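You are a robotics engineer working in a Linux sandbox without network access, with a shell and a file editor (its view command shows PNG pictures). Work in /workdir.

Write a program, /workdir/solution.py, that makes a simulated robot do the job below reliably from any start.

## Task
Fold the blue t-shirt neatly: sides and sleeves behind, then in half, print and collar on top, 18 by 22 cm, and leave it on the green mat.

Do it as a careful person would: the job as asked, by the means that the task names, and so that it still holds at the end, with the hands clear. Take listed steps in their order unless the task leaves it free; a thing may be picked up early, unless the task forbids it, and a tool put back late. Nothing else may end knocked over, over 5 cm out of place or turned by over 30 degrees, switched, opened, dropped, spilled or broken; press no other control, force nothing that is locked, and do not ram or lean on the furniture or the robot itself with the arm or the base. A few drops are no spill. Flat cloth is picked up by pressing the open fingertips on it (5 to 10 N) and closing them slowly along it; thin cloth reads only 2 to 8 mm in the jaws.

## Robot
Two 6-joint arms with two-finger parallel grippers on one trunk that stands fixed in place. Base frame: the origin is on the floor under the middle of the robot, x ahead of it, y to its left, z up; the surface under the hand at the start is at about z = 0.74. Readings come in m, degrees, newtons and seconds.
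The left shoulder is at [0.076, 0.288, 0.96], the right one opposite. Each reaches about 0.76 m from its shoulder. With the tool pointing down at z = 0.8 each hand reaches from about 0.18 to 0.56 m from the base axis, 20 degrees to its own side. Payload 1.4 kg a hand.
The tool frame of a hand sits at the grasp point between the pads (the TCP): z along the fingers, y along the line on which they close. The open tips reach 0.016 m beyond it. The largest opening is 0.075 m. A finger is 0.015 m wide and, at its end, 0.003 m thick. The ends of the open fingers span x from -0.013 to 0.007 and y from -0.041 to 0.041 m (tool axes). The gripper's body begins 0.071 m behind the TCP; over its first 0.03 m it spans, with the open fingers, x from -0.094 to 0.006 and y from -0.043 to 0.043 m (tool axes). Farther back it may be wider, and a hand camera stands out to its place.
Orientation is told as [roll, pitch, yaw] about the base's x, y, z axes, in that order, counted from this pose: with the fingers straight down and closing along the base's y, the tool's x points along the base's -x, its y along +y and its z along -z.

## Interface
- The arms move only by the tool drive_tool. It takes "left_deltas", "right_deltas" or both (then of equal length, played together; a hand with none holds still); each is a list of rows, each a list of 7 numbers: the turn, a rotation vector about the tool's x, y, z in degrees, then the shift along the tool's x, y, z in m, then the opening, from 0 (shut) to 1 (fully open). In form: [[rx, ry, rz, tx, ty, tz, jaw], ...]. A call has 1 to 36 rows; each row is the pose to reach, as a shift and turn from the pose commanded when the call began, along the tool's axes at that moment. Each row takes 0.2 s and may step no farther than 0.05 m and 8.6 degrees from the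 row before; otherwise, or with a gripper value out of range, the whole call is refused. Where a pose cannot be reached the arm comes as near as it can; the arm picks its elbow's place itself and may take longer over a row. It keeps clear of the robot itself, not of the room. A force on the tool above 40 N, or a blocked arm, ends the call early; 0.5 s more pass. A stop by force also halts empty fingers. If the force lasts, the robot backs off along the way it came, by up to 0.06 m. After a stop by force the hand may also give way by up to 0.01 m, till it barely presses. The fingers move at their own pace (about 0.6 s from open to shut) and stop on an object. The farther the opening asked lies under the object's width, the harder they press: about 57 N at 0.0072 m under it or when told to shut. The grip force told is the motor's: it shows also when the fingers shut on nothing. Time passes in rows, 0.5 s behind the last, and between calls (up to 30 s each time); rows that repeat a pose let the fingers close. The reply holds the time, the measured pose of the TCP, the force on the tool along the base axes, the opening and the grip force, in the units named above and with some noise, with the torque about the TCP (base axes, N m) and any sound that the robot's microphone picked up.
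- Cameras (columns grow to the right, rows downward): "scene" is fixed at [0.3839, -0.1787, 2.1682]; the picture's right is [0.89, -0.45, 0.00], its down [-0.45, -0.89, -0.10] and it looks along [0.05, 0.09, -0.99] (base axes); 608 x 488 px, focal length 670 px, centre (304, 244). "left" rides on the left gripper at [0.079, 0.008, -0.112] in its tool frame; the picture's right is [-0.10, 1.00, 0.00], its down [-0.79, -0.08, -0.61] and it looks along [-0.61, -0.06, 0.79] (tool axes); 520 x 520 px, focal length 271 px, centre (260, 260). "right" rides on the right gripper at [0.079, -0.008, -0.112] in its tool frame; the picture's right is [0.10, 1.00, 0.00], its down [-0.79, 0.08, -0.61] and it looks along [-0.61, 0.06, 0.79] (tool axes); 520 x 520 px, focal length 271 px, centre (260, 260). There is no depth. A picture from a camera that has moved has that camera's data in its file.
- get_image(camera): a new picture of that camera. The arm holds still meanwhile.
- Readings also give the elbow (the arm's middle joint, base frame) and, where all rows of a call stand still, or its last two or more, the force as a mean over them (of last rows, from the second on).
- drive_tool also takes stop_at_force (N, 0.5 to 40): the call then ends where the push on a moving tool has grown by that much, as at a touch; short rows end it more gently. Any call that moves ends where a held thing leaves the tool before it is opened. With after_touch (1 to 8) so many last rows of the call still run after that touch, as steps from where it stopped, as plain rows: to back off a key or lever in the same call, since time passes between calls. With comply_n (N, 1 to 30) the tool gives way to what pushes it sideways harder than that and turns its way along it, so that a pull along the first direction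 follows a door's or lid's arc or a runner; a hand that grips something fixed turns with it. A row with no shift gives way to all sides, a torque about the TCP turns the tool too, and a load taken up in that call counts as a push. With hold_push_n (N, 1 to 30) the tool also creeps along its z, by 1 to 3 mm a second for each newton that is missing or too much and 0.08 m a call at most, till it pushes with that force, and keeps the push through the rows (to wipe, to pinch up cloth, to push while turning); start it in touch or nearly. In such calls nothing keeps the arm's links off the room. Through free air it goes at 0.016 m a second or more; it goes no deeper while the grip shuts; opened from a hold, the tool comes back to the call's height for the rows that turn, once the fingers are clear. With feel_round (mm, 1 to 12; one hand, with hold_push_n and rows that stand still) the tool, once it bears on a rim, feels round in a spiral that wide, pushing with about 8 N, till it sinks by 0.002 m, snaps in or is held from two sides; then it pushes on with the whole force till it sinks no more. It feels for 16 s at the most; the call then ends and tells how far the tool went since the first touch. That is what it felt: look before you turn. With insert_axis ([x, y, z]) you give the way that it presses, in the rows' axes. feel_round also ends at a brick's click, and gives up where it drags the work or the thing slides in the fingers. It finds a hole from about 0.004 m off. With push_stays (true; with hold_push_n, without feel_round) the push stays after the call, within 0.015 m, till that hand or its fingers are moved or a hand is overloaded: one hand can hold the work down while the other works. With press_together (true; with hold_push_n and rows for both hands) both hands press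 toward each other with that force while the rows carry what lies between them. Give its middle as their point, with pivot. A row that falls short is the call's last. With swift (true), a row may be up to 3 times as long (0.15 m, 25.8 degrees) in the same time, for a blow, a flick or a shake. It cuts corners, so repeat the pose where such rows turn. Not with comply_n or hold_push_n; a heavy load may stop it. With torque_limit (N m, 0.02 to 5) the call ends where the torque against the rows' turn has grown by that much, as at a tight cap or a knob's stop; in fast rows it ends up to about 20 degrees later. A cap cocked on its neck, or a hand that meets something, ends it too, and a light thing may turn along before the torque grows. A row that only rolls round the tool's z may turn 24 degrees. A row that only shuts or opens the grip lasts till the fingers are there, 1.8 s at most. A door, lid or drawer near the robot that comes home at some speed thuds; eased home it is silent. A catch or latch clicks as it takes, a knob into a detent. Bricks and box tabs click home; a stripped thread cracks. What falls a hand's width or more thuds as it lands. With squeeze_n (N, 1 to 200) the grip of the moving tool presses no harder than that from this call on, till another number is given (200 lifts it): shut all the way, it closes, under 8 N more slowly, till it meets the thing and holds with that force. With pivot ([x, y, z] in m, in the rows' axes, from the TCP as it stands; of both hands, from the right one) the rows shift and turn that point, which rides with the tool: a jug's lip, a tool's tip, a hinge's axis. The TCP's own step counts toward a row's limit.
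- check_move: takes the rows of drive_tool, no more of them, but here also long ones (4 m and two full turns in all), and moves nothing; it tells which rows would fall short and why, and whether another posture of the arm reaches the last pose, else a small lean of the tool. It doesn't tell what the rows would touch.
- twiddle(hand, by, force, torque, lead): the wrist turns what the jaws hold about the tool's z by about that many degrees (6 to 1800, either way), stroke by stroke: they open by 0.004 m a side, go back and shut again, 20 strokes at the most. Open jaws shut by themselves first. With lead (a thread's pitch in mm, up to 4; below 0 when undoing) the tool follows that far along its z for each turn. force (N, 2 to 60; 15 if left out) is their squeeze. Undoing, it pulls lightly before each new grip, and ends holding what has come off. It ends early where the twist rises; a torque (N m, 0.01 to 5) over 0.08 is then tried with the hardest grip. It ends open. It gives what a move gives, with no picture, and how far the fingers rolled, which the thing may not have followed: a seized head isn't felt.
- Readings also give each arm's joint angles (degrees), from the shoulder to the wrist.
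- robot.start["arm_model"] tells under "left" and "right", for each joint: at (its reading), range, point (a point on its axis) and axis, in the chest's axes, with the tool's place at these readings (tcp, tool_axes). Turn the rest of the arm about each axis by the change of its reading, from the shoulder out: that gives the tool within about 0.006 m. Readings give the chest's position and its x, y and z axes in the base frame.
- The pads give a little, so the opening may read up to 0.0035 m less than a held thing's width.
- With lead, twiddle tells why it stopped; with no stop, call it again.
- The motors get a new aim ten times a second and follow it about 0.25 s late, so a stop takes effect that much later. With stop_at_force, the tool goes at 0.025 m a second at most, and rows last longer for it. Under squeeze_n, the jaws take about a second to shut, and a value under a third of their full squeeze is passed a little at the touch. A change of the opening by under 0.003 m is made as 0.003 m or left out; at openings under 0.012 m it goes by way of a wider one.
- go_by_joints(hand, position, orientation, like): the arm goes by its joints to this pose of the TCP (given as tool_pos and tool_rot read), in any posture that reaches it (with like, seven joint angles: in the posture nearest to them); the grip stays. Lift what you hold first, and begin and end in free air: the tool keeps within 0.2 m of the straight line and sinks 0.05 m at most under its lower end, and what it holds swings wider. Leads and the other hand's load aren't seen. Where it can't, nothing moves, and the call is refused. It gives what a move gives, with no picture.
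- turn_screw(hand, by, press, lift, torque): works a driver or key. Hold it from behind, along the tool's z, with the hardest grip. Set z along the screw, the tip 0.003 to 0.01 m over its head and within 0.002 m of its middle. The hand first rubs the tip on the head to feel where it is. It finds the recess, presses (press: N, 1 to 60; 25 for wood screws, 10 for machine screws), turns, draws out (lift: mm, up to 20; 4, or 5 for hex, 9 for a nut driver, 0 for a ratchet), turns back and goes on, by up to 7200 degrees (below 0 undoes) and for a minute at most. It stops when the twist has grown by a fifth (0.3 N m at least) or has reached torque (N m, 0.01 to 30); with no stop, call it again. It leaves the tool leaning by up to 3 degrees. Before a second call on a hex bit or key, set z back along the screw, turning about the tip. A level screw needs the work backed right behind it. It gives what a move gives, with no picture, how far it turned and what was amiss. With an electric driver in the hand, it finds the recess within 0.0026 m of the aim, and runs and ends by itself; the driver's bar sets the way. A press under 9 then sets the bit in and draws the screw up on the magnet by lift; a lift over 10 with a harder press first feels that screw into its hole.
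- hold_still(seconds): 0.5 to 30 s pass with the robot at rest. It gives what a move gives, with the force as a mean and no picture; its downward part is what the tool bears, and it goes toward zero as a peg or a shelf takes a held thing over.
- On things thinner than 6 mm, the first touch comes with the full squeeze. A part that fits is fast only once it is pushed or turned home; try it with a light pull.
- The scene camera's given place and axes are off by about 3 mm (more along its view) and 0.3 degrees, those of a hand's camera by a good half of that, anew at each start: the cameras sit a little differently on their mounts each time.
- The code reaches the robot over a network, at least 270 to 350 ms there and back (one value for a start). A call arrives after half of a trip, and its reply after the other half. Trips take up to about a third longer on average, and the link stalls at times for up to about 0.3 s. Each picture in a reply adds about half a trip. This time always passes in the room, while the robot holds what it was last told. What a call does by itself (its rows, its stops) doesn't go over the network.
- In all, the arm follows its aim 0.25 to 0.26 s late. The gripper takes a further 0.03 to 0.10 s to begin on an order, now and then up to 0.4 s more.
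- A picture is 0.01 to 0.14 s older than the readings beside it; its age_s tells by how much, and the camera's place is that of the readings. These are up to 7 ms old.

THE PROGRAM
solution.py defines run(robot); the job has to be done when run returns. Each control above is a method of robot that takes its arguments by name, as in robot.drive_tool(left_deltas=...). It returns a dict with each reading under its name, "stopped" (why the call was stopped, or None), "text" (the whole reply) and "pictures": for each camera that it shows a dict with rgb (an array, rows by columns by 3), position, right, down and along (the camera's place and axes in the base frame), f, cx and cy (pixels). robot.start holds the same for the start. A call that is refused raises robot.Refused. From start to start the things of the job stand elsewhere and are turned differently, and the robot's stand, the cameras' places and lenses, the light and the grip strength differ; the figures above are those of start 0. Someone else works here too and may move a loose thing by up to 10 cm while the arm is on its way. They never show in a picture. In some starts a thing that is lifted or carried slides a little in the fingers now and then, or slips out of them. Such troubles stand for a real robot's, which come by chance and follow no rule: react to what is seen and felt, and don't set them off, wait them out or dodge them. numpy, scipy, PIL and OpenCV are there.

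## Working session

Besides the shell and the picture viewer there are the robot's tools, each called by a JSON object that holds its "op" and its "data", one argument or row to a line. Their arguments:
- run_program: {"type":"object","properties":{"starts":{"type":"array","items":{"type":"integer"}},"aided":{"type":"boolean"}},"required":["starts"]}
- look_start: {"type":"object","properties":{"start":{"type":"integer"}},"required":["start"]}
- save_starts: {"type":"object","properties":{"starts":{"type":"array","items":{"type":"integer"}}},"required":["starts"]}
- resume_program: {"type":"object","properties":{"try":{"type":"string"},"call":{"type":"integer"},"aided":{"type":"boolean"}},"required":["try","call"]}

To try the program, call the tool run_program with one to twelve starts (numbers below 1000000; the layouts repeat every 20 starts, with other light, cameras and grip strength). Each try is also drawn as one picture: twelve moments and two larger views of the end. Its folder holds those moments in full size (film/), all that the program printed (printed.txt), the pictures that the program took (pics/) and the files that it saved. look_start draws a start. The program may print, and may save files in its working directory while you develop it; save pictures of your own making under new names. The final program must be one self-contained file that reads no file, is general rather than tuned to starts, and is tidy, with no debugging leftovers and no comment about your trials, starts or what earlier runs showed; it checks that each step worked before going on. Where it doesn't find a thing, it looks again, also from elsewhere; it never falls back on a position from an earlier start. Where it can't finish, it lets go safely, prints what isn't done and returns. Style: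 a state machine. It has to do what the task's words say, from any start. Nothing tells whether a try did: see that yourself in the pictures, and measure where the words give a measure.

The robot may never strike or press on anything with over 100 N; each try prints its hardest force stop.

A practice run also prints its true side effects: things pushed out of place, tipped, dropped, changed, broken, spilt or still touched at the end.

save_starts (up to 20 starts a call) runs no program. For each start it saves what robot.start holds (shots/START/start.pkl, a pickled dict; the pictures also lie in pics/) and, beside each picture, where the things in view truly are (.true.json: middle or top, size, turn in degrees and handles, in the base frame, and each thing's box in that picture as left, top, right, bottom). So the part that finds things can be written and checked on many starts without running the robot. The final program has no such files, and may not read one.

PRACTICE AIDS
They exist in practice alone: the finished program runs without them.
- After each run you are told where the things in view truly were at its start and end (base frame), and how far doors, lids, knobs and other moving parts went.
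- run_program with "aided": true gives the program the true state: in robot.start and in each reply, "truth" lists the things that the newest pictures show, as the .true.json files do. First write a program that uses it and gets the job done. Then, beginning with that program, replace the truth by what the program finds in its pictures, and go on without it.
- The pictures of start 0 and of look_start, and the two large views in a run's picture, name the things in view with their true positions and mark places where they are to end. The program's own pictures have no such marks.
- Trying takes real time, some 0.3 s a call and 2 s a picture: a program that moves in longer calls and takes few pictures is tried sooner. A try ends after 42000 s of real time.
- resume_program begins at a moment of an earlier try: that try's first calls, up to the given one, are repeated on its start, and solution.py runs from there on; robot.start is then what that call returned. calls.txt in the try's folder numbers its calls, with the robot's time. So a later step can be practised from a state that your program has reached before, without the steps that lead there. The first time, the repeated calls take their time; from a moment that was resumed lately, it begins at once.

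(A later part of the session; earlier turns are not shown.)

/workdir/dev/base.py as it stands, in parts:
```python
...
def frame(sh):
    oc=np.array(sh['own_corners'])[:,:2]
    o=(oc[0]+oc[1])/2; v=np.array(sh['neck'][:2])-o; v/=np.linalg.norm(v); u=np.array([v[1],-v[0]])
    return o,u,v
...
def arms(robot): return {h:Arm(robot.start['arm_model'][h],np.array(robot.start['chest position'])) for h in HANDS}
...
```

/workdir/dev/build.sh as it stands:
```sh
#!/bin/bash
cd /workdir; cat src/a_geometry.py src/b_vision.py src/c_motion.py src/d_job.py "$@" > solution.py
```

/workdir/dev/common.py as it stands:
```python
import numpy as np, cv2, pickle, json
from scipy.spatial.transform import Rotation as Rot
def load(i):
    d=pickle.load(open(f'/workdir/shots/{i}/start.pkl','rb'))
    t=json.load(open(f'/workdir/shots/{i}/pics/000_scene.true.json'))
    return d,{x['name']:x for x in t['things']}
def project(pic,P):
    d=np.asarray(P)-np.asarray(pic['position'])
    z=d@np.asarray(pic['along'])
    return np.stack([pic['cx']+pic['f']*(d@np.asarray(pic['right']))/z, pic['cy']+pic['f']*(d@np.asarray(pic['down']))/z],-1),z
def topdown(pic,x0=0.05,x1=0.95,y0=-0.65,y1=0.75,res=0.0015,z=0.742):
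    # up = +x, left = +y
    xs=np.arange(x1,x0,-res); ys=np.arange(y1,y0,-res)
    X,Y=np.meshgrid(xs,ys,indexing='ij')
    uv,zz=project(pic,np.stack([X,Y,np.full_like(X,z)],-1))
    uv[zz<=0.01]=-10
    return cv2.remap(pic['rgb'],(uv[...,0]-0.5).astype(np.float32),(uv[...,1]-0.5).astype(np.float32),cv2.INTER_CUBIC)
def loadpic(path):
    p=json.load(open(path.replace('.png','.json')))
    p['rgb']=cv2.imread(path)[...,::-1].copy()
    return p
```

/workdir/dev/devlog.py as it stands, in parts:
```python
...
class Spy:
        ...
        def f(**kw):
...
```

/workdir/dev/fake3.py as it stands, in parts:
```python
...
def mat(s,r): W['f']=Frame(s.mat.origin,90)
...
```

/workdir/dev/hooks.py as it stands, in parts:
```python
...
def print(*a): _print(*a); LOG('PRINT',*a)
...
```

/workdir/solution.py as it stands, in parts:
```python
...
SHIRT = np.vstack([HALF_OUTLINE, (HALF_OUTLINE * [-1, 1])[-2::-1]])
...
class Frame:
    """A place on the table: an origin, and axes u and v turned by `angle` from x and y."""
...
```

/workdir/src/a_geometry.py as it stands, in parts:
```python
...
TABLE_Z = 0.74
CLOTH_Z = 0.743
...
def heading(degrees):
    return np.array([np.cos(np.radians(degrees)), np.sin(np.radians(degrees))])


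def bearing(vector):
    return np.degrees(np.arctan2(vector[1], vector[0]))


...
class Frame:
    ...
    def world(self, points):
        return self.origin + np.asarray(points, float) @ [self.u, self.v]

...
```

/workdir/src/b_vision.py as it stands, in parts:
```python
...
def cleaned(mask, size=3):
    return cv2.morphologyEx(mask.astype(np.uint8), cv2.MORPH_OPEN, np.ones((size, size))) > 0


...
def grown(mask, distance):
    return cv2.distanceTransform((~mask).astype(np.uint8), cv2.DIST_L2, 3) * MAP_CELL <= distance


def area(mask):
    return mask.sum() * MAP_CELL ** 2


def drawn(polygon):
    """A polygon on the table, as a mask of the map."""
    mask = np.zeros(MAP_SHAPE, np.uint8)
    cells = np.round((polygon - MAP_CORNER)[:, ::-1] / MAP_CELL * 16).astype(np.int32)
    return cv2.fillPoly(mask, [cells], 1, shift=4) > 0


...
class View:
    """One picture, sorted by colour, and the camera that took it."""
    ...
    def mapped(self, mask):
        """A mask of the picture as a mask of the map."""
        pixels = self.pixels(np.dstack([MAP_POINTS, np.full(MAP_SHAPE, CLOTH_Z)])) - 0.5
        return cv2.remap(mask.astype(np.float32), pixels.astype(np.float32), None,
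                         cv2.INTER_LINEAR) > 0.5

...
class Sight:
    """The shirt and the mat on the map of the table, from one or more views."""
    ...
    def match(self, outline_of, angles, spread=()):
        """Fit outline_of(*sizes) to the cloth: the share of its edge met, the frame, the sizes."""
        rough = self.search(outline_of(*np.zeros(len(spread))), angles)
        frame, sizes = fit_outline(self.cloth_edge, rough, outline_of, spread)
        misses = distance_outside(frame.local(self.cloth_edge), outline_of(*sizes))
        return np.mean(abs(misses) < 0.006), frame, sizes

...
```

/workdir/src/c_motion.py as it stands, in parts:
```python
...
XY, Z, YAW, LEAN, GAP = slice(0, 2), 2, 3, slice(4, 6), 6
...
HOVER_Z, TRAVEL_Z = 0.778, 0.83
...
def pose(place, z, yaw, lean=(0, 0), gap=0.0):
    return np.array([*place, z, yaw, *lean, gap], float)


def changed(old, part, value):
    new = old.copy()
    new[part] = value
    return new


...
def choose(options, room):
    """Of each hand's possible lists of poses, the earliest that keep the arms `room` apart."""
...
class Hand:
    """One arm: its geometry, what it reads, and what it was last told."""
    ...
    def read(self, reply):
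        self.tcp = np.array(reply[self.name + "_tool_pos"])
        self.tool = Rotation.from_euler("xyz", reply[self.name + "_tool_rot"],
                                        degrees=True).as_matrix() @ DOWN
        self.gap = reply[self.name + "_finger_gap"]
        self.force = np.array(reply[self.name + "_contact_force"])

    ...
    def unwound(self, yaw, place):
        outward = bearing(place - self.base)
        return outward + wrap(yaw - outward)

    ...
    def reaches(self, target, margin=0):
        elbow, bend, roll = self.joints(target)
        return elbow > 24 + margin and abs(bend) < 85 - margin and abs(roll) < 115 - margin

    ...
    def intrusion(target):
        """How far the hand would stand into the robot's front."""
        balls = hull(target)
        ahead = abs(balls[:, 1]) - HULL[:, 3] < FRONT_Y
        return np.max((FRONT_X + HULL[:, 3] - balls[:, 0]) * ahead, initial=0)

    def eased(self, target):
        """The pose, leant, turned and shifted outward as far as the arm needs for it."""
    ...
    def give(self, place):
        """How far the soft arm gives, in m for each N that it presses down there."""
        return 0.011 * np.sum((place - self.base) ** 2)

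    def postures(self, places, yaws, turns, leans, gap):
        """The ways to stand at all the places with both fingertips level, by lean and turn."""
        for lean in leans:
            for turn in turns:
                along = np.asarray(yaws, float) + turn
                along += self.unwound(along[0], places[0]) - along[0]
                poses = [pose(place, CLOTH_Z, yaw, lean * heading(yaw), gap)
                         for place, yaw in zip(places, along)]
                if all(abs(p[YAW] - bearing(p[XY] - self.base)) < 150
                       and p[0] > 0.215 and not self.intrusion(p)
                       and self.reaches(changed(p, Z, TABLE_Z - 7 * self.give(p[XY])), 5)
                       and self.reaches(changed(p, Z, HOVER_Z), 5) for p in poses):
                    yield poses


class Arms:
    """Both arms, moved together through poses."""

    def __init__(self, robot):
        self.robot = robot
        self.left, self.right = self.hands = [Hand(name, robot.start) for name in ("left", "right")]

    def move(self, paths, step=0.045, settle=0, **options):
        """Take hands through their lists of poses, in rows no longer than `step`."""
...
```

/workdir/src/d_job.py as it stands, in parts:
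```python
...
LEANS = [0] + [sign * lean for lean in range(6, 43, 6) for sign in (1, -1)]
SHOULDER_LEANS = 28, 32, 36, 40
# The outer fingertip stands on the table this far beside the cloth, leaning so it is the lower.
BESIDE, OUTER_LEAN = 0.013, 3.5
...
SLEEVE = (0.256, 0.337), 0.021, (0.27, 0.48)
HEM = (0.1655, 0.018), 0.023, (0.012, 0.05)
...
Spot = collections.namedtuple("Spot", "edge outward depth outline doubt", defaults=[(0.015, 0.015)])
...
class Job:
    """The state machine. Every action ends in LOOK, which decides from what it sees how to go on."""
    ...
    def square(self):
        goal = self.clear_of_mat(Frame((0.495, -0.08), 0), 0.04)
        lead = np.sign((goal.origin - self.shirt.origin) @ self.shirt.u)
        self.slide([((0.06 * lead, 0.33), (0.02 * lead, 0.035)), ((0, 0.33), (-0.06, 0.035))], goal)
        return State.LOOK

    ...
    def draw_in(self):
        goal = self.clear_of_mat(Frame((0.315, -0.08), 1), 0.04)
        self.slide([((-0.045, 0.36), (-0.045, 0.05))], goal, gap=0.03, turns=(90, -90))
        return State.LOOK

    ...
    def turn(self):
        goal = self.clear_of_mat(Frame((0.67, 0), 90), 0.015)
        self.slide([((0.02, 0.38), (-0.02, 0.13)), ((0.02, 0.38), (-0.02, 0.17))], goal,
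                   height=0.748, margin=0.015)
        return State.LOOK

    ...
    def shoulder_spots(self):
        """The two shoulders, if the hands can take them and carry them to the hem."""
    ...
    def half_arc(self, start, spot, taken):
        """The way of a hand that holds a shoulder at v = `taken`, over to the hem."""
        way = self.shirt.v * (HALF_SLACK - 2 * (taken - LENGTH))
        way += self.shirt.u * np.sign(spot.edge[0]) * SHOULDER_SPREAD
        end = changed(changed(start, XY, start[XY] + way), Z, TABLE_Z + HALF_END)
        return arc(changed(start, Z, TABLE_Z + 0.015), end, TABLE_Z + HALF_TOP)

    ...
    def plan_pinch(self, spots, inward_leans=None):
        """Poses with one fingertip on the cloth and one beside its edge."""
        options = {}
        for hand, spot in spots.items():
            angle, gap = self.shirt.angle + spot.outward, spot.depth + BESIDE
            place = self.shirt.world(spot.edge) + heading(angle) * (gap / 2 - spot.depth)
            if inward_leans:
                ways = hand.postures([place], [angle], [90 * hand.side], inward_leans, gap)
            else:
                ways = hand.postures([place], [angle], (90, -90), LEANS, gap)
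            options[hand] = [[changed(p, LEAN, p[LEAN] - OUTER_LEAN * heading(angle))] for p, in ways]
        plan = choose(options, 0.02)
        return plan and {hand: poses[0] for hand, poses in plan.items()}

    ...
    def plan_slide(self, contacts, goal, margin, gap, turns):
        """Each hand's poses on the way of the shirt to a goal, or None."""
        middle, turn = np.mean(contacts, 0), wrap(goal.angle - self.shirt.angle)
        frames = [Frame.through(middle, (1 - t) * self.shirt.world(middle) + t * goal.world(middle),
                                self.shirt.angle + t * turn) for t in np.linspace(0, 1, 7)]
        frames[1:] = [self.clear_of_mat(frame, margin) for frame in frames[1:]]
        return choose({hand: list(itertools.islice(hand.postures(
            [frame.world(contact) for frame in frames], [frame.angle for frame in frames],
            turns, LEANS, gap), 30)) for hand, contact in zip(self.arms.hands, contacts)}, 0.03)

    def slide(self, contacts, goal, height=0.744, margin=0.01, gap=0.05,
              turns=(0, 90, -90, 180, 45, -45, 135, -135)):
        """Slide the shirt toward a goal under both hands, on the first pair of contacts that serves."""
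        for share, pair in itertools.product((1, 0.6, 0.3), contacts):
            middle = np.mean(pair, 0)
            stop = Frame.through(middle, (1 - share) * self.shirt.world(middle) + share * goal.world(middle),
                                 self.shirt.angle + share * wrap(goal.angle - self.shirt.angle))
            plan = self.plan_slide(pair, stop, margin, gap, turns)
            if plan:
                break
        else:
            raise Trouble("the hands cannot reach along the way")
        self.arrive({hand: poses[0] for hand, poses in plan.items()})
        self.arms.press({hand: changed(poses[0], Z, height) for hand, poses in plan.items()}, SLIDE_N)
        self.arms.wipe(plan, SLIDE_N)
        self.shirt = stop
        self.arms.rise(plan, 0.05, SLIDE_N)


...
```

```bash
cd /workdir; python3 dev/fake3.py $(seq 0 19) 2>&1 | tail -40; V=1 python3 dev/fake3.py 2 5 6 13 | grep -v " T "
```

```text
0 [] T 169 cpu 2 FOLD_NEAR DRAW_IN FOLD_FAR TURN FOLD_HALF TO_MAT CHECK [] [True, True]
1 [] T 169 cpu 3 FOLD_NEAR DRAW_IN FOLD_FAR TURN FOLD_HALF TO_MAT CHECK [] [True, True]
2 [] T 209 cpu 4 SQUARE FOLD_NEAR DRAW_IN FOLD_FAR TURN TURN FOLD_HALF TO_MAT CHECK [] [True, True]
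3 [] T 168 cpu 3 FOLD_NEAR DRAW_IN FOLD_FAR TURN FOLD_HALF TO_MAT CHECK [] [True, True]
4 [] T 169 cpu 2 FOLD_NEAR DRAW_IN FOLD_FAR TURN FOLD_HALF TO_MAT CHECK [] [True, True]
5 [] T 189 cpu 3 SQUARE FOLD_NEAR DRAW_IN FOLD_FAR TURN FOLD_HALF TO_MAT CHECK [] [True, True]
6 [] T 190 cpu 3 FOLD_NEAR DRAW_IN FOLD_FAR TURN TURN FOLD_HALF TO_MAT CHECK [] [True, True]
7 [] T 170 cpu 3 FOLD_NEAR DRAW_IN FOLD_FAR TURN FOLD_HALF TO_MAT CHECK [] [True, True]
8 [] T 118 cpu 2 FOLD_NEAR DRAW_IN DRAW_IN DRAW_IN DRAW_IN DRAW_IN ['Gave up trying to slide the shirt to where its far side can be taken.', 'Not done: fold the far side and sleeve behind; fold the shirt in half; lay the folded shirt on the mat.'] [True, True]
9 [] T 169 cpu 2 FOLD_NEAR DRAW_IN FOLD_FAR TURN FOLD_HALF TO_MAT CHECK [] [True, True]
10 [] T 170 cpu 3 FOLD_NEAR DRAW_IN FOLD_FAR TURN FOLD_HALF TO_MAT CHECK [] [True, True]
11 [] T 170 cpu 3 FOLD_NEAR DRAW_IN FOLD_FAR TURN FOLD_HALF TO_MAT CHECK [] [True, True]
12 [] T 191 cpu 3 SQUARE FOLD_NEAR DRAW_IN FOLD_FAR TURN FOLD_HALF TO_MAT CHECK [] [True, True]
   UNREACH right 84 3 7 [ 0.478 -0.003  0.767] None
   UNREACH right 84 4 7 [ 0.478 -0.003  0.763] [ 37.  83.   0.  17.  79.  90. -54.]
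   UNREACH right 84 5 7 [ 0.478 -0.003  0.759] [ 37.  83.   0.  19.  77.  90. -54.]
   UNREACH right 91 3 3 [ 0.48  -0.001  0.778] [ 37.  82.   0.  17.  79.  90. -53.]
   UNREACH right 144 4 4 [0.544 0.021 0.821] [ 28.  77.   0.  18.  66.  90. -56.]
   UNREACH right 168 21 24 [ 0.587 -0.043  0.822] [ 23.  76.   0.  20.  67.  90. -73.]
   UNREACH right 168 22 24 [ 0.599 -0.043  0.805] [ 22.  79.   0.  19.  63.  90. -73.]
13 [] T 210 cpu 4 SQUARE FOLD_NEAR DRAW_IN FOLD_FAR TURN TURN FOLD_HALF TO_MAT CHECK [] [True, True]
14 [] T 188 cpu 3 SQUARE FOLD_NEAR DRAW_IN FOLD_FAR TURN FOLD_HALF TO_MAT CHECK [] [True, True]
15 [] T 170 cpu 2 FOLD_NEAR DRAW_IN FOLD_FAR TURN FOLD_HALF TO_MAT CHECK [] [True, True]
16 [] T 192 cpu 3 SQUARE FOLD_NEAR DRAW_IN FOLD_FAR TURN FOLD_HALF TO_MAT CHECK [] [True, True]
17 [] T 212 cpu 4 SQUARE FOLD_NEAR DRAW_IN FOLD_FAR TURN TURN FOLD_HALF TO_MAT CHECK [] [True, True]
18 [] T 187 cpu 3 FOLD_NEAR DRAW_IN FOLD_FAR TURN TURN FOLD_HALF TO_MAT CHECK [] [True, True]
19 [] T 192 cpu 3 SQUARE FOLD_NEAR DRAW_IN FOLD_FAR TURN FOLD_HALF TO_MAT CHECK [] [True, True]
   S [50 37 82  0  0] [56 31 90  0  0] [42  8 -8 24 -3] [52  2  0 24  0]
   S [45 34 90  0  0] [26 34 91  0  0] [45  3 90  0 12] [27  3 91  0 12]
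   S [33 36  1  0  0] [28 27 54  0  0] [30 11 46 21 22] [46  9 99 -5 30]
   S [ 29  22 -36   0   0] [29  7  0  0  0] [47  4 54 25 34] [54  3 90  0 42]
   S [37 40 10  0  0] [44 31  0  0  0] [46 12 55 10 15] [48  2 45 13 13]
   S [45 34 90  0  0] [26 34 91  0  0] [45  3 90  0  0] [27  3 91  0  0]
   S [ 33  36 -44   0   0] [29  7 45  0  0] [ 30  11 -44  13 -12] [54  3 45 13 13]
   S [45 40 83  0  0] [26 34 91  0  0] [42 10 83  1 12] [27  3 91  0 12]
   S [33 36  1  0  0] [28 27 54  0  0] [30 11 46 21 22] [46  9 99 -5 30]
   S [ 29  21 -35   0   0] [29  7  0  0  0] [47  4 55 21 29] [54  3 90  0 36]
   UNREACH right 84 3 7 [ 0.478 -0.003  0.767] None
   UNREACH right 84 4 7 [ 0.478 -0.003  0.763] [ 37.  83.   0.  17.  79.  90. -54.]
   UNREACH right 84 5 7 [ 0.478 -0.003  0.759] [ 37.  83.   0.  19.  77.  90. -54.]
   UNREACH right 91 3 3 [ 0.48  -0.001  0.778] [ 37.  82.   0.  17.  79.  90. -53.]
   UNREACH right 144 4 4 [0.544 0.021 0.821] [ 28.  77.   0.  18.  66.  90. -56.]
   UNREACH right 168 21 24 [ 0.587 -0.043  0.822] [ 23.  76.   0.  20.  67.  90. -73.]
   UNREACH right 168 22 24 [ 0.599 -0.043  0.805] [ 22.  79.   0.  19.  63.  90. -73.]
   S [49 43 93  0  0] [55 31 90  0  0] [47 13 48 20 22] [52  1 45 21 21]
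   S [45 34 90  0  0] [26 34 91  0  0] [45  3 90  0  6] [27  3 91  0  6]
   S [33 36  1  0  0] [28 27 54  0  0] [29 11 46 21 22] [46  9 99 -5 30]
   S [ 28  21 -35   0   0] [29  7  0  0  0] [46  4 55 21 29] [54  3 90  0 36]
```

```bash
cd /workdir; python3 - <<'E'
p='src/c_motion.py'; s=open(p).read()
a=s.index('    def postures(self'); b=s.index('class Arms:')
s=s[:a]+'''    def can_press(self, target):
        deepest = TABLE_Z - 7 * self.give(target[XY])
        return (abs(target[YAW] - bearing(target[XY] - self.base)) < 150
                and target[0] > 0.215 and not self.intrusion(target)
                and all(self.reaches(changed(target, Z, z), 5) for z in (deepest, HOVER_Z)))

    def postures(self, places, yaws, turns, leans, gap):
        """The ways to press at a series of places with both fingertips level, the most upright first."""
        ways = {}
        for turn in turns:
            along = np.asarray(yaws, float) + turn
            along += self.unwound(along[0], places[0]) - along[0]
            poses = [{lean: pose(place, CLOTH_Z, yaw, lean * heading(yaw), gap) for lean in leans}
                     for place, yaw in zip(places, along)]
            usable = [[lean for lean in leans if self.can_press(at[lean])] for at in poses]
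            for wish in leans if all(usable) else ():
                picks = tuple(min(here, key=lambda lean: abs(lean - wish)) for here in usable)
                ways[picks, turn] = [at[lean] for at, lean in zip(poses, picks)]
        return [ways[key] for key in sorted(ways, key=lambda key: np.square(key[0]).sum())]


'''+s[b:]
open(p,'w').write(s)
p='src/d_job.py'; s=open(p).read()
s=s.replace('''        return choose({hand: list(itertools.islice(hand.postures(
            [frame.world(contact) for frame in frames], [frame.angle for frame in frames],
            turns, LEANS, gap), 30)) for hand, contact in zip(self.arms.hands, contacts)}, 0.03)''','''        angles = [frame.angle for frame in frames]
        return choose({hand: hand.postures([frame.world(contact) for frame in frames], angles,
                                           turns, LEANS, gap)
                       for hand, contact in zip(self.arms.hands, contacts)}, 0.03)''')
open(p,'w').write(s)
E
dev/build.sh dev/devlog.py dev/hooks.py; V=1 python3 dev/fake3.py 0 2 6 17 | grep -v " T [lr]"; cat > /tmp/d.py <<'E'
import pickle,numpy as np,sys
sys.path.insert(0,'dev')
exec(open('src/a_geometry.py').read()+open('src/b_vision.py').read()+open('src/c_motion.py').read())
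for i in range(20):
    st=pickle.load(open(f'shots/{i}/start.pkl','rb'))
    print(i,*[(np.round(h.zeros,1),np.round(h.lengths,3),round(h.last_link,1),np.round(h.shoulder,3)) for h in (Hand('right',st),)],st['chest position'],st['right_joint angles'])
E
python3 /tmp/d.py; cd /tmp; cat > /tmp/e.py <<'E'
import sys; sys.argv=['x','8']; exec(open('/workdir/dev/fake3.py').read())
for a in L:
    if a[0] in('LOOK','cal'): print(*[np.round(x,3) if isinstance(x,(np.ndarray,float)) else x for x in a])
E
python3 /tmp/e.py
```

```text
0 [] T 169 cpu 3 FOLD_NEAR DRAW_IN FOLD_FAR TURN FOLD_HALF TO_MAT CHECK [] [True, True]
   S [49 35 75  0  0] [26 28 91  0  0] [40  5 75  2  6] [27 -3 91  0  0]
   S [ 33  30 -89   0   0] [29  2  0  0  0] [ 30   5 -44   0   0] [54 -2 45 13 13]
2 [] T 189 cpu 4 SQUARE FOLD_NEAR DRAW_IN FOLD_FAR TURN FOLD_HALF TO_MAT CHECK [] [True, True]
   S [50 37 82  0  0] [56 31 90  0  0] [42  8 37 14 11] [52  2 45 17 17]
   S [45 34 90  0  0] [26 34 91  0  0] [45  3 90  0 12] [27  3 91  0  0]
   S [ 33  36 -44   0   0] [29  7 45  0  0] [ 30  11 -44   0   0] [54  3 45 21 21]
6 [] T 169 cpu 3 FOLD_NEAR DRAW_IN FOLD_FAR TURN FOLD_HALF TO_MAT CHECK [] [True, True]
   S [45 40 83  0  0] [26 34 91  0  0] [42 10 83  1 12] [27  3 91  0  0]
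   S [ 33  36 -44   0   0] [29  7 45  0  0] [ 30  11 -44   0   0] [54  3 45 17 17]
17 [] T 191 cpu 4 SQUARE FOLD_NEAR DRAW_IN FOLD_FAR TURN FOLD_HALF TO_MAT CHECK [] [True, True]
   S [48 44 83  0  0] [55 31 90  0  0] [41 15 38 19 15] [52  1 45 17 17]
   S [45 34 90  0  0] [26 34 91  0  0] [45  3 90  0 12] [27  3 91  0  0]
   S [ 33  36 -44   0   0] [29  7 45  0  0] [ 30  11 -44   0   0] [54  3 45 21 21]
0 (array([ 13.7, -13.8,  -0. ]), array([0.264, 0.252, 0.074]), np.float64(-0.1), array([0.02, 0.96])) [-0.0001, -0.0, 0.9599] [20.1, 19.4, 0.0, 87.9, 72.5, 89.6, 20.1]
1 (array([ 13.8, -13.8,   0. ]), array([0.264, 0.252, 0.074]), np.float64(0.0), array([0.02, 0.96])) [0.0001, -0.0001, 0.9598] [24.8, 4.9, 0.0, 97.1, 77.5, 89.6, 24.8]
2 (array([ 13.8, -13.8,  -0. ]), array([0.264, 0.252, 0.074]), np.float64(-0.0), array([0.02, 0.96])) [0.0001, -0.0001, 0.9599] [31.0, 15.6, 0.0, 92.9, 72.3, 90.5, 30.6]
3 (array([ 13.8, -13.8,   0. ]), array([0.264, 0.252, 0.074]), np.float64(0.0), array([0.02, 0.96])) [0.0001, 0.0002, 0.9601] [31.6, 16.7, 0.0, 91.4, 71.6, 89.5, 31.3]
4 (array([ 13.8, -13.8,  -0. ]), array([0.264, 0.252, 0.074]), np.float64(-0.1), array([0.02, 0.96])) [0.0001, 0.0001, 0.9601] [10.6, 14.4, 0.0, 94.5, 71.0, 89.5, 10.6]
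5 (array([ 13.7, -13.7,   0. ]), array([0.264, 0.252, 0.074]), np.float64(0.0), array([0.02, 0.96])) [-0.0, 0.0, 0.9599] [30.9, 15.4, 0.0, 92.9, 71.1, 89.4, 30.8]
6 (array([ 13.8, -13.7,  -0. ]), array([0.264, 0.252, 0.074]), np.float64(0.0), array([0.02, 0.96])) [0.0, 0.0001, 0.96] [32.0, 17.4, 0.0, 83.7, 78.7, 89.5, 31.8]
7 (array([ 13.8, -13.8,   0. ]), array([0.264, 0.252, 0.074]), np.float64(-0.0), array([0.02, 0.96])) [-0.0001, -0.0, 0.9599] [18.2, 16.5, 0.0, 91.7, 71.5, 89.5, 18.2]
8 (array([ 13.8, -13.8,   0. ]), array([0.264, 0.252, 0.074]), np.float64(-0.0), array([0.02, 0.96])) [0.0, -0.0001, 0.9601] [33.0, 19.1, 0.0, 88.3, 72.2, 89.5, 32.8]
9 (array([ 13.8, -13.7,   0. ]), array([0.264, 0.252, 0.074]), np.float64(0.0), array([0.02, 0.96])) [-0.0001, 0.0001, 0.96] [16.6, 14.2, 0.0, 94.7, 70.8, 89.5, 16.6]
10 (array([ 13.8, -13.7,   0. ]), array([0.264, 0.252, 0.074]), np.float64(0.0), array([0.02, 0.96])) [-0.0, -0.0, 0.9599] [39.9, 8.2, 0.0, 90.0, 81.6, 89.5, 39.7]
11 (array([ 13.8, -13.8,  -0. ]), array([0.264, 0.252, 0.074]), np.float64(0.0), array([0.02, 0.96])) [-0.0, 0.0001, 0.9601] [14.8, 11.5, 0.0, 91.5, 76.8, 89.6, 14.7]
12 (array([ 13.7, -13.8,   0. ]), array([0.264, 0.252, 0.074]), np.float64(-0.0), array([0.02, 0.96])) [-0.0002, -0.0001, 0.96] [29.4, 13.1, 0.0, 86.0, 81.7, 90.5, 29.2]
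13 (array([ 13.8, -13.8,   0. ]), array([0.264, 0.252, 0.074]), np.float64(-0.0), array([0.02, 0.96])) [-0.0002, 0.0001, 0.9601] [31.7, 16.8, 0.0, 91.4, 71.6, 89.6, 31.5]
14 (array([ 13.8, -13.8,   0. ]), array([0.264, 0.252, 0.074]), np.float64(-0.0), array([0.02, 0.96])) [0.0001, -0.0001, 0.9601] [32.8, 18.5, 0.0, 88.8, 72.1, 90.3, 32.6]
15 (array([ 13.8, -13.8,  -0. ]), array([0.264, 0.252, 0.074]), np.float64(-0.0), array([0.02, 0.96])) [0.0001, -0.0, 0.96] [40.6, 9.6, 0.0, 87.9, 81.7, 90.3, 40.4]
16 (array([ 13.7, -13.8,  -0. ]), array([0.264, 0.252, 0.074]), np.float64(-0.0), array([0.02, 0.96])) [-0.0001, -0.0001, 0.9599] [8.6, 3.2, 0.0, 98.1, 78.7, 89.5, 8.5]
17 (array([ 13.8, -13.7,   0. ]), array([0.264, 0.252, 0.074]), np.float64(0.0), array([0.02, 0.96])) [-0.0001, 0.0002, 0.9599] [30.7, 15.0, 0.0, 93.9, 72.1, 89.6, 30.1]
18 (array([ 13.7, -13.7,   0. ]), array([0.264, 0.252, 0.074]), np.float64(0.0), array([0.02, 0.96])) [0.0001, -0.0001, 0.96] [43.5, 15.7, 0.0, 83.5, 80.6, 90.1, 43.2]
19 (array([ 13.8, -13.8,  -0. ]), array([0.264, 0.252, 0.074]), np.float64(-0.0), array([0.02, 0.96])) [-0.0001, 0.0001, 0.9599] [14.6, 11.1, 0.0, 89.5, 79.1, 89.6, 14.5]
8 [] T 118 cpu 3 FOLD_NEAR DRAW_IN DRAW_IN DRAW_IN DRAW_IN DRAW_IN ['Gave up trying to slide the shirt to where its far side can be taken.', 'Not done: fold the far side and sleeve behind; fold the shirt in half; lay the folded shirt on the mat.'] [True, True]
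cal True [-5.219  2.533 -3.025]
cal True [ 0.304 -0.397 -3.727]
LOOK [0.443 0.094] -16.612 near [0.3 0.3] far [0.3 0.3] in 0.979 out 0.007 size None mat [ 0.55  -0.202] -> FOLD_NEAR
LOOK [0.447 0.094] -16.57 near [0.096 0.097] far [0.3 0.3] in 0.996 out 0.007 size None mat [ 0.55  -0.202] -> DRAW_IN
LOOK [ 0.318 -0.019] 0.95 near [0.096 0.097] far [0.3 0.3] in 0.992 out 0.007 size None mat [ 0.55  -0.202] -> DRAW_IN
LOOK [ 0.318 -0.019] 0.95 near [0.096 0.097] far [0.3 0.3] in 0.992 out 0.007 size None mat [ 0.55  -0.202] -> DRAW_IN
LOOK [ 0.318 -0.019] 0.95 near [0.096 0.097] far [0.3 0.3] in 0.992 out 0.007 size None mat [ 0.55  -0.202] -> DRAW_IN
LOOK [ 0.318 -0.019] 0.95 near [0.096 0.097] far [0.3 0.3] in 0.992 out 0.007 size None mat [ 0.55  -0.202] -> DRAW_IN
```

```bash
cd /workdir; python3 - <<'E'
p='src/c_motion.py'; s=open(p).read()
s=s.replace("return elbow > 24 + margin and abs(bend) < 85 - margin and abs(roll) < 115 - margin","return elbow > 32 + 2 * margin and abs(bend) < 85 - margin and abs(roll) < 115 - margin")
s=s.replace("self.reaches(changed(target, Z, z), 5)","self.reaches(changed(target, Z, z), 3)")
s=s.replace('''    def postures(self, places, yaws, turns, leans, gap):
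        """The ways to press at a series of places with both fingertips level, the most upright first."""''','''    def postures(self, places, yaws, turns, leans, gap, tilt=(0, 0)):
        """The ways to press at places, both fingertips level but for `tilt`; most upright first."""''')
s=s.replace('''            poses = [{lean: pose(place, CLOTH_Z, yaw, lean * heading(yaw), gap) for lean in leans}
                     for place, yaw in zip(places, along)]''','''            poses = [{lean: pose(place, CLOTH_Z, yaw, lean * heading(yaw) + tilt, gap)
                      for lean in leans} for place, yaw in zip(places, along)]''')
open(p,'w').write(s)
p='src/d_job.py'; s=open(p).read()
a=s.index("            if inward_leans:"); b=s.index("        plan = choose(options, 0.02)")
s=s[:a]+'''            turns, leans = ([90 * hand.side], inward_leans) if inward_leans else (PINCH_TURNS, LEANS)
            options[hand] = hand.postures([place], [angle], turns, leans, gap,
                                          -OUTER_LEAN * heading(angle))
'''+s[b:]
s=s.replace("SHOULDER_LEANS = 28","PINCH_TURNS = 90, -90, 102, -78, 78, -102, 112, -68, 68, -112\nSHOULDER_LEANS = 28")
s=s.replace("Frame((0.315, -0.08), 1), 0.04)","Frame((0.305, -0.08), 2), 0.035)")
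open(p,'w').write(s)
E
dev/build.sh; cat > /tmp/f.py <<'E'
import pickle,numpy as np
exec(open('/workdir/solution.py').read())
class R: start=pickle.load(open('/workdir/shots/8/start.pkl','rb'))
j=Job(R)
for e in (-5,0,5):
  for h in j.arms.hands: h.wrist_error=np.radians([e,0,0])
  for y0 in (-0.08,-0.02):
    out=[]
    for x0 in np.arange(0.29,0.37,0.01):
        j.shirt=Frame((x0,y0),2); o=[]
        for h,(c,d,_) in ((j.left,SLEEVE),(j.right,HEM)):
            p=j.plan_pinch({h:Spot(np.array(c),0,d,SHIRT)}); o.append('--' if not p else '%d/%d'%(p[h][YAW],np.hypot(*p[h][LEAN])))
        out.append('%.2f:%s,%s'%(x0,*o))
    print(e,y0,*out)
  j.creases={-1:(0.09,0.09),1:(0.09,0.09)}
  for yc in (0,0.045,0.06):
    out=[]
    for x in (0.65,0.66,0.67,0.68,0.69,0.70):
        j.shirt=Frame((x,yc),88); sp=j.shoulder_spots()
        if not sp: out.append('%.2f:--'%x); continue
        pl=j.plan_pinch(sp,SHOULDER_LEANS); arcs={h:[h.eased(p) for p in j.half_arc(pl[h],s,s.edge[1]-s.depth)] for h,s in sp.items()}
        c=[r for r in (0.04,0.03,0.02,0.01,0,-0.01) if choose({h:[a] for h,a in arcs.items()},r)]
        out.append('%.2f:%s c%s'%(x,arcs[j.right][-1][LEAN].round(),c[:1]))
    print('  half',e,yc,*out)
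E
python3 /tmp/f.py
```

```text
-5 -0.08 0.29:92/3,92/3 0.30:91/3,104/3 0.31:104/3,-76/3 0.32:113/5,-76/3 0.33:113/5,-88/6 0.34:114/11,-88/6 0.35:114/17,-88/12 0.36:114/28,-88/18 0.37:114/34,-88/24
-5 -0.02 0.29:91/3,-76/3 0.30:92/3,-76/7 0.31:113/3,-76/13 0.32:113/5,-76/19 0.33:113/11,80/23 0.34:-110/17,70/22 0.35:-110/28,-88/24 0.36:--,-88/30 0.37:--,-88/36
  half -5 0 0.65:-- 0.66:[ 7. 31.] c[0.04] 0.67:[ 9. 32.] c[0.04] 0.68:[11. 33.] c[0.04] 0.69:[14. 34.] c[0.04] 0.70:[15. 34.] c[0.04]
  half -5 0.045 0.65:-- 0.66:[ 9. 33.] c[0.04] 0.67:[11. 34.] c[0.04] 0.68:[13. 35.] c[0.04] 0.69:[15. 36.] c[0.04] 0.70:[17. 36.] c[0.04]
  half -5 0.06 0.65:-- 0.66:[10. 34.] c[0.04] 0.67:[12. 35.] c[0.04] 0.68:[14. 36.] c[0.04] 0.69:[16. 36.] c[0.04] 0.70:[17. 37.] c[0.04]
0 -0.08 0.29:92/3,92/3 0.30:91/3,92/3 0.31:92/3,92/3 0.32:91/3,92/3 0.33:103/3,-76/3 0.34:114/5,-76/3 0.35:114/5,-88/3 0.36:114/11,-88/3 0.37:114/17,-88/6
0 -0.02 0.29:91/3,-76/3 0.30:92/3,-76/3 0.31:91/3,-76/3 0.32:91/3,-76/3 0.33:-100/3,-76/7 0.34:114/5,-76/19 0.35:113/11,-88/24 0.36:-110/17,-88/24 0.37:-110/28,-88/24
  half 0 0 0.65:-- 0.66:[ 3. 30.] c[0.04] 0.67:[ 5. 30.] c[0.04] 0.68:[ 7. 31.] c[0.04] 0.69:[ 9. 32.] c[0.04] 0.70:[11. 33.] c[0.04]
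  half 0 0.045 0.65:-- 0.66:[ 5. 31.] c[0.04] 0.67:[ 8. 32.] c[0.04] 0.68:[ 9. 33.] c[0.04] 0.69:[11. 34.] c[0.04] 0.70:[13. 35.] c[0.04]
  half 0 0.06 0.65:-- 0.66:[ 7. 32.] c[0.04] 0.67:[ 8. 33.] c[0.04] 0.68:[10. 34.] c[0.04] 0.69:[12. 35.] c[0.04] 0.70:[14. 35.] c[0.04]
5 -0.08 0.29:92/3,92/3 0.30:91/3,92/3 0.31:92/3,92/3 0.32:91/3,92/3 0.33:91/3,92/3 0.34:92/3,91/3 0.35:104/3,-88/3 0.36:104/6,-88/3 0.37:114/5,-88/3
5 -0.02 0.29:91/3,92/3 0.30:92/3,92/3 0.31:91/3,104/3 0.32:91/3,-76/3 0.33:91/3,-76/3 0.34:92/3,-76/3 0.35:103/3,-76/7 0.36:113/5,-76/19 0.37:114/11,-88/18
  half 5 0 0.65:-- 0.66:[-0. 28.] c[0.04] 0.67:[ 0. 29.] c[0.04] 0.68:[ 2. 29.] c[0.04] 0.69:[ 4. 30.] c[0.04] 0.70:[ 7. 31.] c[0.04]
  half 5 0.045 0.65:-- 0.66:[ 1. 29.] c[0.04] 0.67:[ 3. 30.] c[0.04] 0.68:[ 5. 31.] c[0.04] 0.69:[ 7. 32.] c[0.04] 0.70:[ 9. 32.] c[0.04]
  half 5 0.06 0.65:-- 0.66:[ 2. 30.] c[0.04] 0.67:[ 4. 31.] c[0.04] 0.68:[ 6. 31.] c[0.04] 0.69:[ 8. 32.] c[0.04] 0.70:[ 9. 33.] c[0.04]
```

```bash
cd /workdir; sed -i 's/Frame((0.67, 0), 90), 0.015)/Frame((0.683, 0), 90), 0.015)/' src/d_job.py; dev/build.sh dev/devlog.py dev/hooks.py; python3 dev/fake3.py $(seq 0 19) '17:(0,0.1)' '15:(-0.07,0.07)' '11:(0.1,0)' '19:(0.07,0.07)' 2>&1 | cut -c1-200| tail -40; cat > /tmp/m.py <<'E'
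# false alarms of has_moved: parked picture against the start picture, arms in view
import glob,sys,numpy as np
sys.path.insert(0,'/workdir/dev'); from common import loadpic,load
exec(open('/workdir/src/a_geometry.py').read()+open('/workdir/src/b_vision.py').read())
for i in range(20):
    d,t=load(i); v=View(d['pictures']['scene']); s=Sight(v); _,f,_=s.match(lambda:SHIRT,range(-30,30,5)); c=drawn(f.world(SHIRT)); m=drawn(s.mat()[1])
    print(i,[round(area(cleaned(v.mapped(now)&grown(then,0.12)&~grown(then,0.006))),4) for now,then in((v.blue,c),(v.green,m))],round(area(s.blue&c)/area(c),2),end='; ')
E
python3 /tmp/m.py
```

```text
0 [] T 170 cpu 3 FOLD_NEAR DRAW_IN FOLD_FAR TURN FOLD_HALF TO_MAT CHECK [] [True, True]
1 [] T 170 cpu 4 FOLD_NEAR DRAW_IN FOLD_FAR TURN FOLD_HALF TO_MAT CHECK [] [True, True]
2 [] T 187 cpu 4 SQUARE FOLD_NEAR DRAW_IN FOLD_FAR TURN FOLD_HALF TO_MAT CHECK [] [True, True]
3 [] T 169 cpu 4 FOLD_NEAR DRAW_IN FOLD_FAR TURN FOLD_HALF TO_MAT CHECK [] [True, True]
4 [] T 170 cpu 3 FOLD_NEAR DRAW_IN FOLD_FAR TURN FOLD_HALF TO_MAT CHECK [] [True, True]
5 [] T 187 cpu 4 SQUARE FOLD_NEAR DRAW_IN FOLD_FAR TURN FOLD_HALF TO_MAT CHECK [] [True, True]
6 [] T 167 cpu 3 FOLD_NEAR DRAW_IN FOLD_FAR TURN FOLD_HALF TO_MAT CHECK [] [True, True]
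7 [] T 170 cpu 4 FOLD_NEAR DRAW_IN FOLD_FAR TURN FOLD_HALF TO_MAT CHECK [] [True, True]
8 [] T 171 cpu 3 FOLD_NEAR DRAW_IN FOLD_FAR TURN FOLD_HALF TO_MAT CHECK [] [True, True]
9 [] T 169 cpu 3 FOLD_NEAR DRAW_IN FOLD_FAR TURN FOLD_HALF TO_MAT CHECK [] [True, True]
10 [] T 167 cpu 3 FOLD_NEAR DRAW_IN FOLD_FAR TURN FOLD_HALF TO_MAT CHECK [] [True, True]
11 [] T 170 cpu 4 FOLD_NEAR DRAW_IN FOLD_FAR TURN FOLD_HALF TO_MAT CHECK [] [True, True]
12 [] T 186 cpu 4 SQUARE FOLD_NEAR DRAW_IN FOLD_FAR TURN FOLD_HALF TO_MAT CHECK [] [True, True]
13 [] T 187 cpu 4 SQUARE FOLD_NEAR DRAW_IN FOLD_FAR TURN FOLD_HALF TO_MAT CHECK [] [True, True]
14 [] T 186 cpu 4 SQUARE FOLD_NEAR DRAW_IN FOLD_FAR TURN FOLD_HALF TO_MAT CHECK [] [True, True]
15 [] T 170 cpu 3 FOLD_NEAR DRAW_IN FOLD_FAR TURN FOLD_HALF TO_MAT CHECK [] [True, True]
16 [] T 193 cpu 5 SQUARE FOLD_NEAR DRAW_IN FOLD_FAR TURN FOLD_HALF TO_MAT CHECK [] [True, True]
17 [] T 189 cpu 4 SQUARE FOLD_NEAR DRAW_IN FOLD_FAR TURN FOLD_HALF TO_MAT CHECK [] [True, True]
18 [] T 166 cpu 3 FOLD_NEAR DRAW_IN FOLD_FAR TURN FOLD_HALF TO_MAT CHECK [] [True, True]
19 [] T 192 cpu 5 SQUARE FOLD_NEAR DRAW_IN FOLD_FAR TURN FOLD_HALF TO_MAT CHECK [] [True, True]
17 ['(0,0.1)'] T 191 cpu 5 SQUARE FOLD_NEAR DRAW_IN FOLD_FAR TURN FOLD_HALF TO_MAT CHECK [] [True, True]
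15 ['(-0.07,0.07)'] T 193 cpu 4 SQUARE FOLD_NEAR DRAW_IN FOLD_FAR TURN FOLD_HALF TO_MAT CHECK [] [True, True]
11 ['(0.1,0)'] T 36 cpu 4 FOLD_NEAR DRAW_IN DRAW_IN DRAW_IN DRAW_IN DRAW_IN ['Could not slide the shirt to where its far side can be taken: the hands cannot reach along the way', 'Could not slide the 
19 ['(0.07,0.07)'] T 170 cpu 4 FOLD_NEAR DRAW_IN FOLD_FAR TURN FOLD_HALF TO_MAT CHECK [] [True, True]
0 [np.float64(0.0), np.float64(0.0)] 0.82; 1 [np.float64(0.0), np.float64(0.0)] 0.87; 2 [np.float64(0.0), np.float64(0.0)] 0.84; 3 [np.float64(0.0), np.float64(0.0)] 0.9; 4 [np.float64(0.0), np.float64(0.0)] 0.8; 5 [np.float64(0.0), np.float64(0.0)] 0.91; 6 [np.float64(0.0), np.float64(0.0)] 0.87; 7 [np.float64(0.0), np.float64(0.0)] 0.96; 8 [np.float64(0.0), np.float64(0.0)] 0.89; 9 [np.float64(0.0), np.float64(0.0)] 0.62; 10 [np.float64(0.0), np.float64(0.0)] 0.94; 11 [np.float64(0.0), np.float64(0.0)] 0.89; 12 [np.float64(0.0), np.float64(0.0)] 0.99; 13 [np.float64(0.0), np.float64(0.0)] 0.77; 14 [np.float64(0.0), np.float64(0.0)] 0.77; 15 [np.float64(0.0), np.float64(0.0)] 0.88; 16 [np.float64(0.0), np.float64(0.0)] 0.85; 17 [np.float64(0.0), np.float64(0.0)] 0.85; 18 [np.float64(0.0), np.float64(0.0)] 0.64; 19 [np.float64(0.0), np.float64(0.0)] 0.85; 
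```

```bash
cd /workdir; python3 - <<'E'
p='src/d_job.py'; s=open(p).read()
s=s.replace('''        self.slide([((-0.045, 0.36), (-0.045, 0.05))], goal, gap=0.03, turns=(90, -90))''','''        self.slide([((-0.045, 0.36), (-0.045, 0.05))], goal, gap=0.03)''')
s=s.replace("turns=(0, 90, -90, 180, 45, -45, 135, -135)):","turns=(90, -90, 0, 180, 45, -45, 135, -135)):")
open(p,'w').write(s)
E
dev/build.sh dev/devlog.py dev/hooks.py; V=1 python3 dev/fake3.py 0 2 8 '11:(0.1,0)' | grep -v " T [lr]"
```

```text
0 [] T 167 cpu 4 FOLD_NEAR DRAW_IN FOLD_FAR TURN FOLD_HALF TO_MAT CHECK [] [True, True]
   S [49 35 75  0  0] [25 28 92  0  0] [ 40   5 -60   0   0] [ 26  -3 -43   0   0]
   S [ 31  30 -88   0   0] [30  2  0  0  0] [ 28   5 -43   0   0] [55 -2 45 17 17]
2 [] T 185 cpu 5 SQUARE FOLD_NEAR DRAW_IN FOLD_FAR TURN FOLD_HALF TO_MAT CHECK [] [True, True]
   S [50 37 82  0  0] [56 31 90  0  0] [42  8 37 14 11] [52  2 45 17 17]
   S [45 34 90  0  0] [25 34 92  0  0] [45  3 45  9  8] [26  3 47  0  0]
   S [ 32  36 -43   0   0] [30  7 45  0  0] [ 28  11 -43   0   0] [55  3 45 21 21]
8 [] T 171 cpu 4 FOLD_NEAR DRAW_IN FOLD_FAR TURN FOLD_HALF TO_MAT CHECK [] [True, True]
   S [ 51  45 -62   0   0] [ 25  34 -43   0   0] [42 16 73  7 23] [26  3 92  0  0]
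   S [ 32  36 -43   9  -8] [30  7 45  8  8] [ 28  11 -43   0   0] [55  3 45 21 21]
11 ['(0.1,0)'] T 170 cpu 4 FOLD_NEAR DRAW_IN FOLD_FAR TURN FOLD_HALF TO_MAT CHECK [] [True, True]
   S [56 31 99  0  0] [25 28 92  0  0] [60  0 54 21 29] [26 -3 47  0  0]
   S [ 31  30 -43   0   0] [30  2 45  0  0] [ 28   5 -43   0   0] [55 -2 45 17 17]
```

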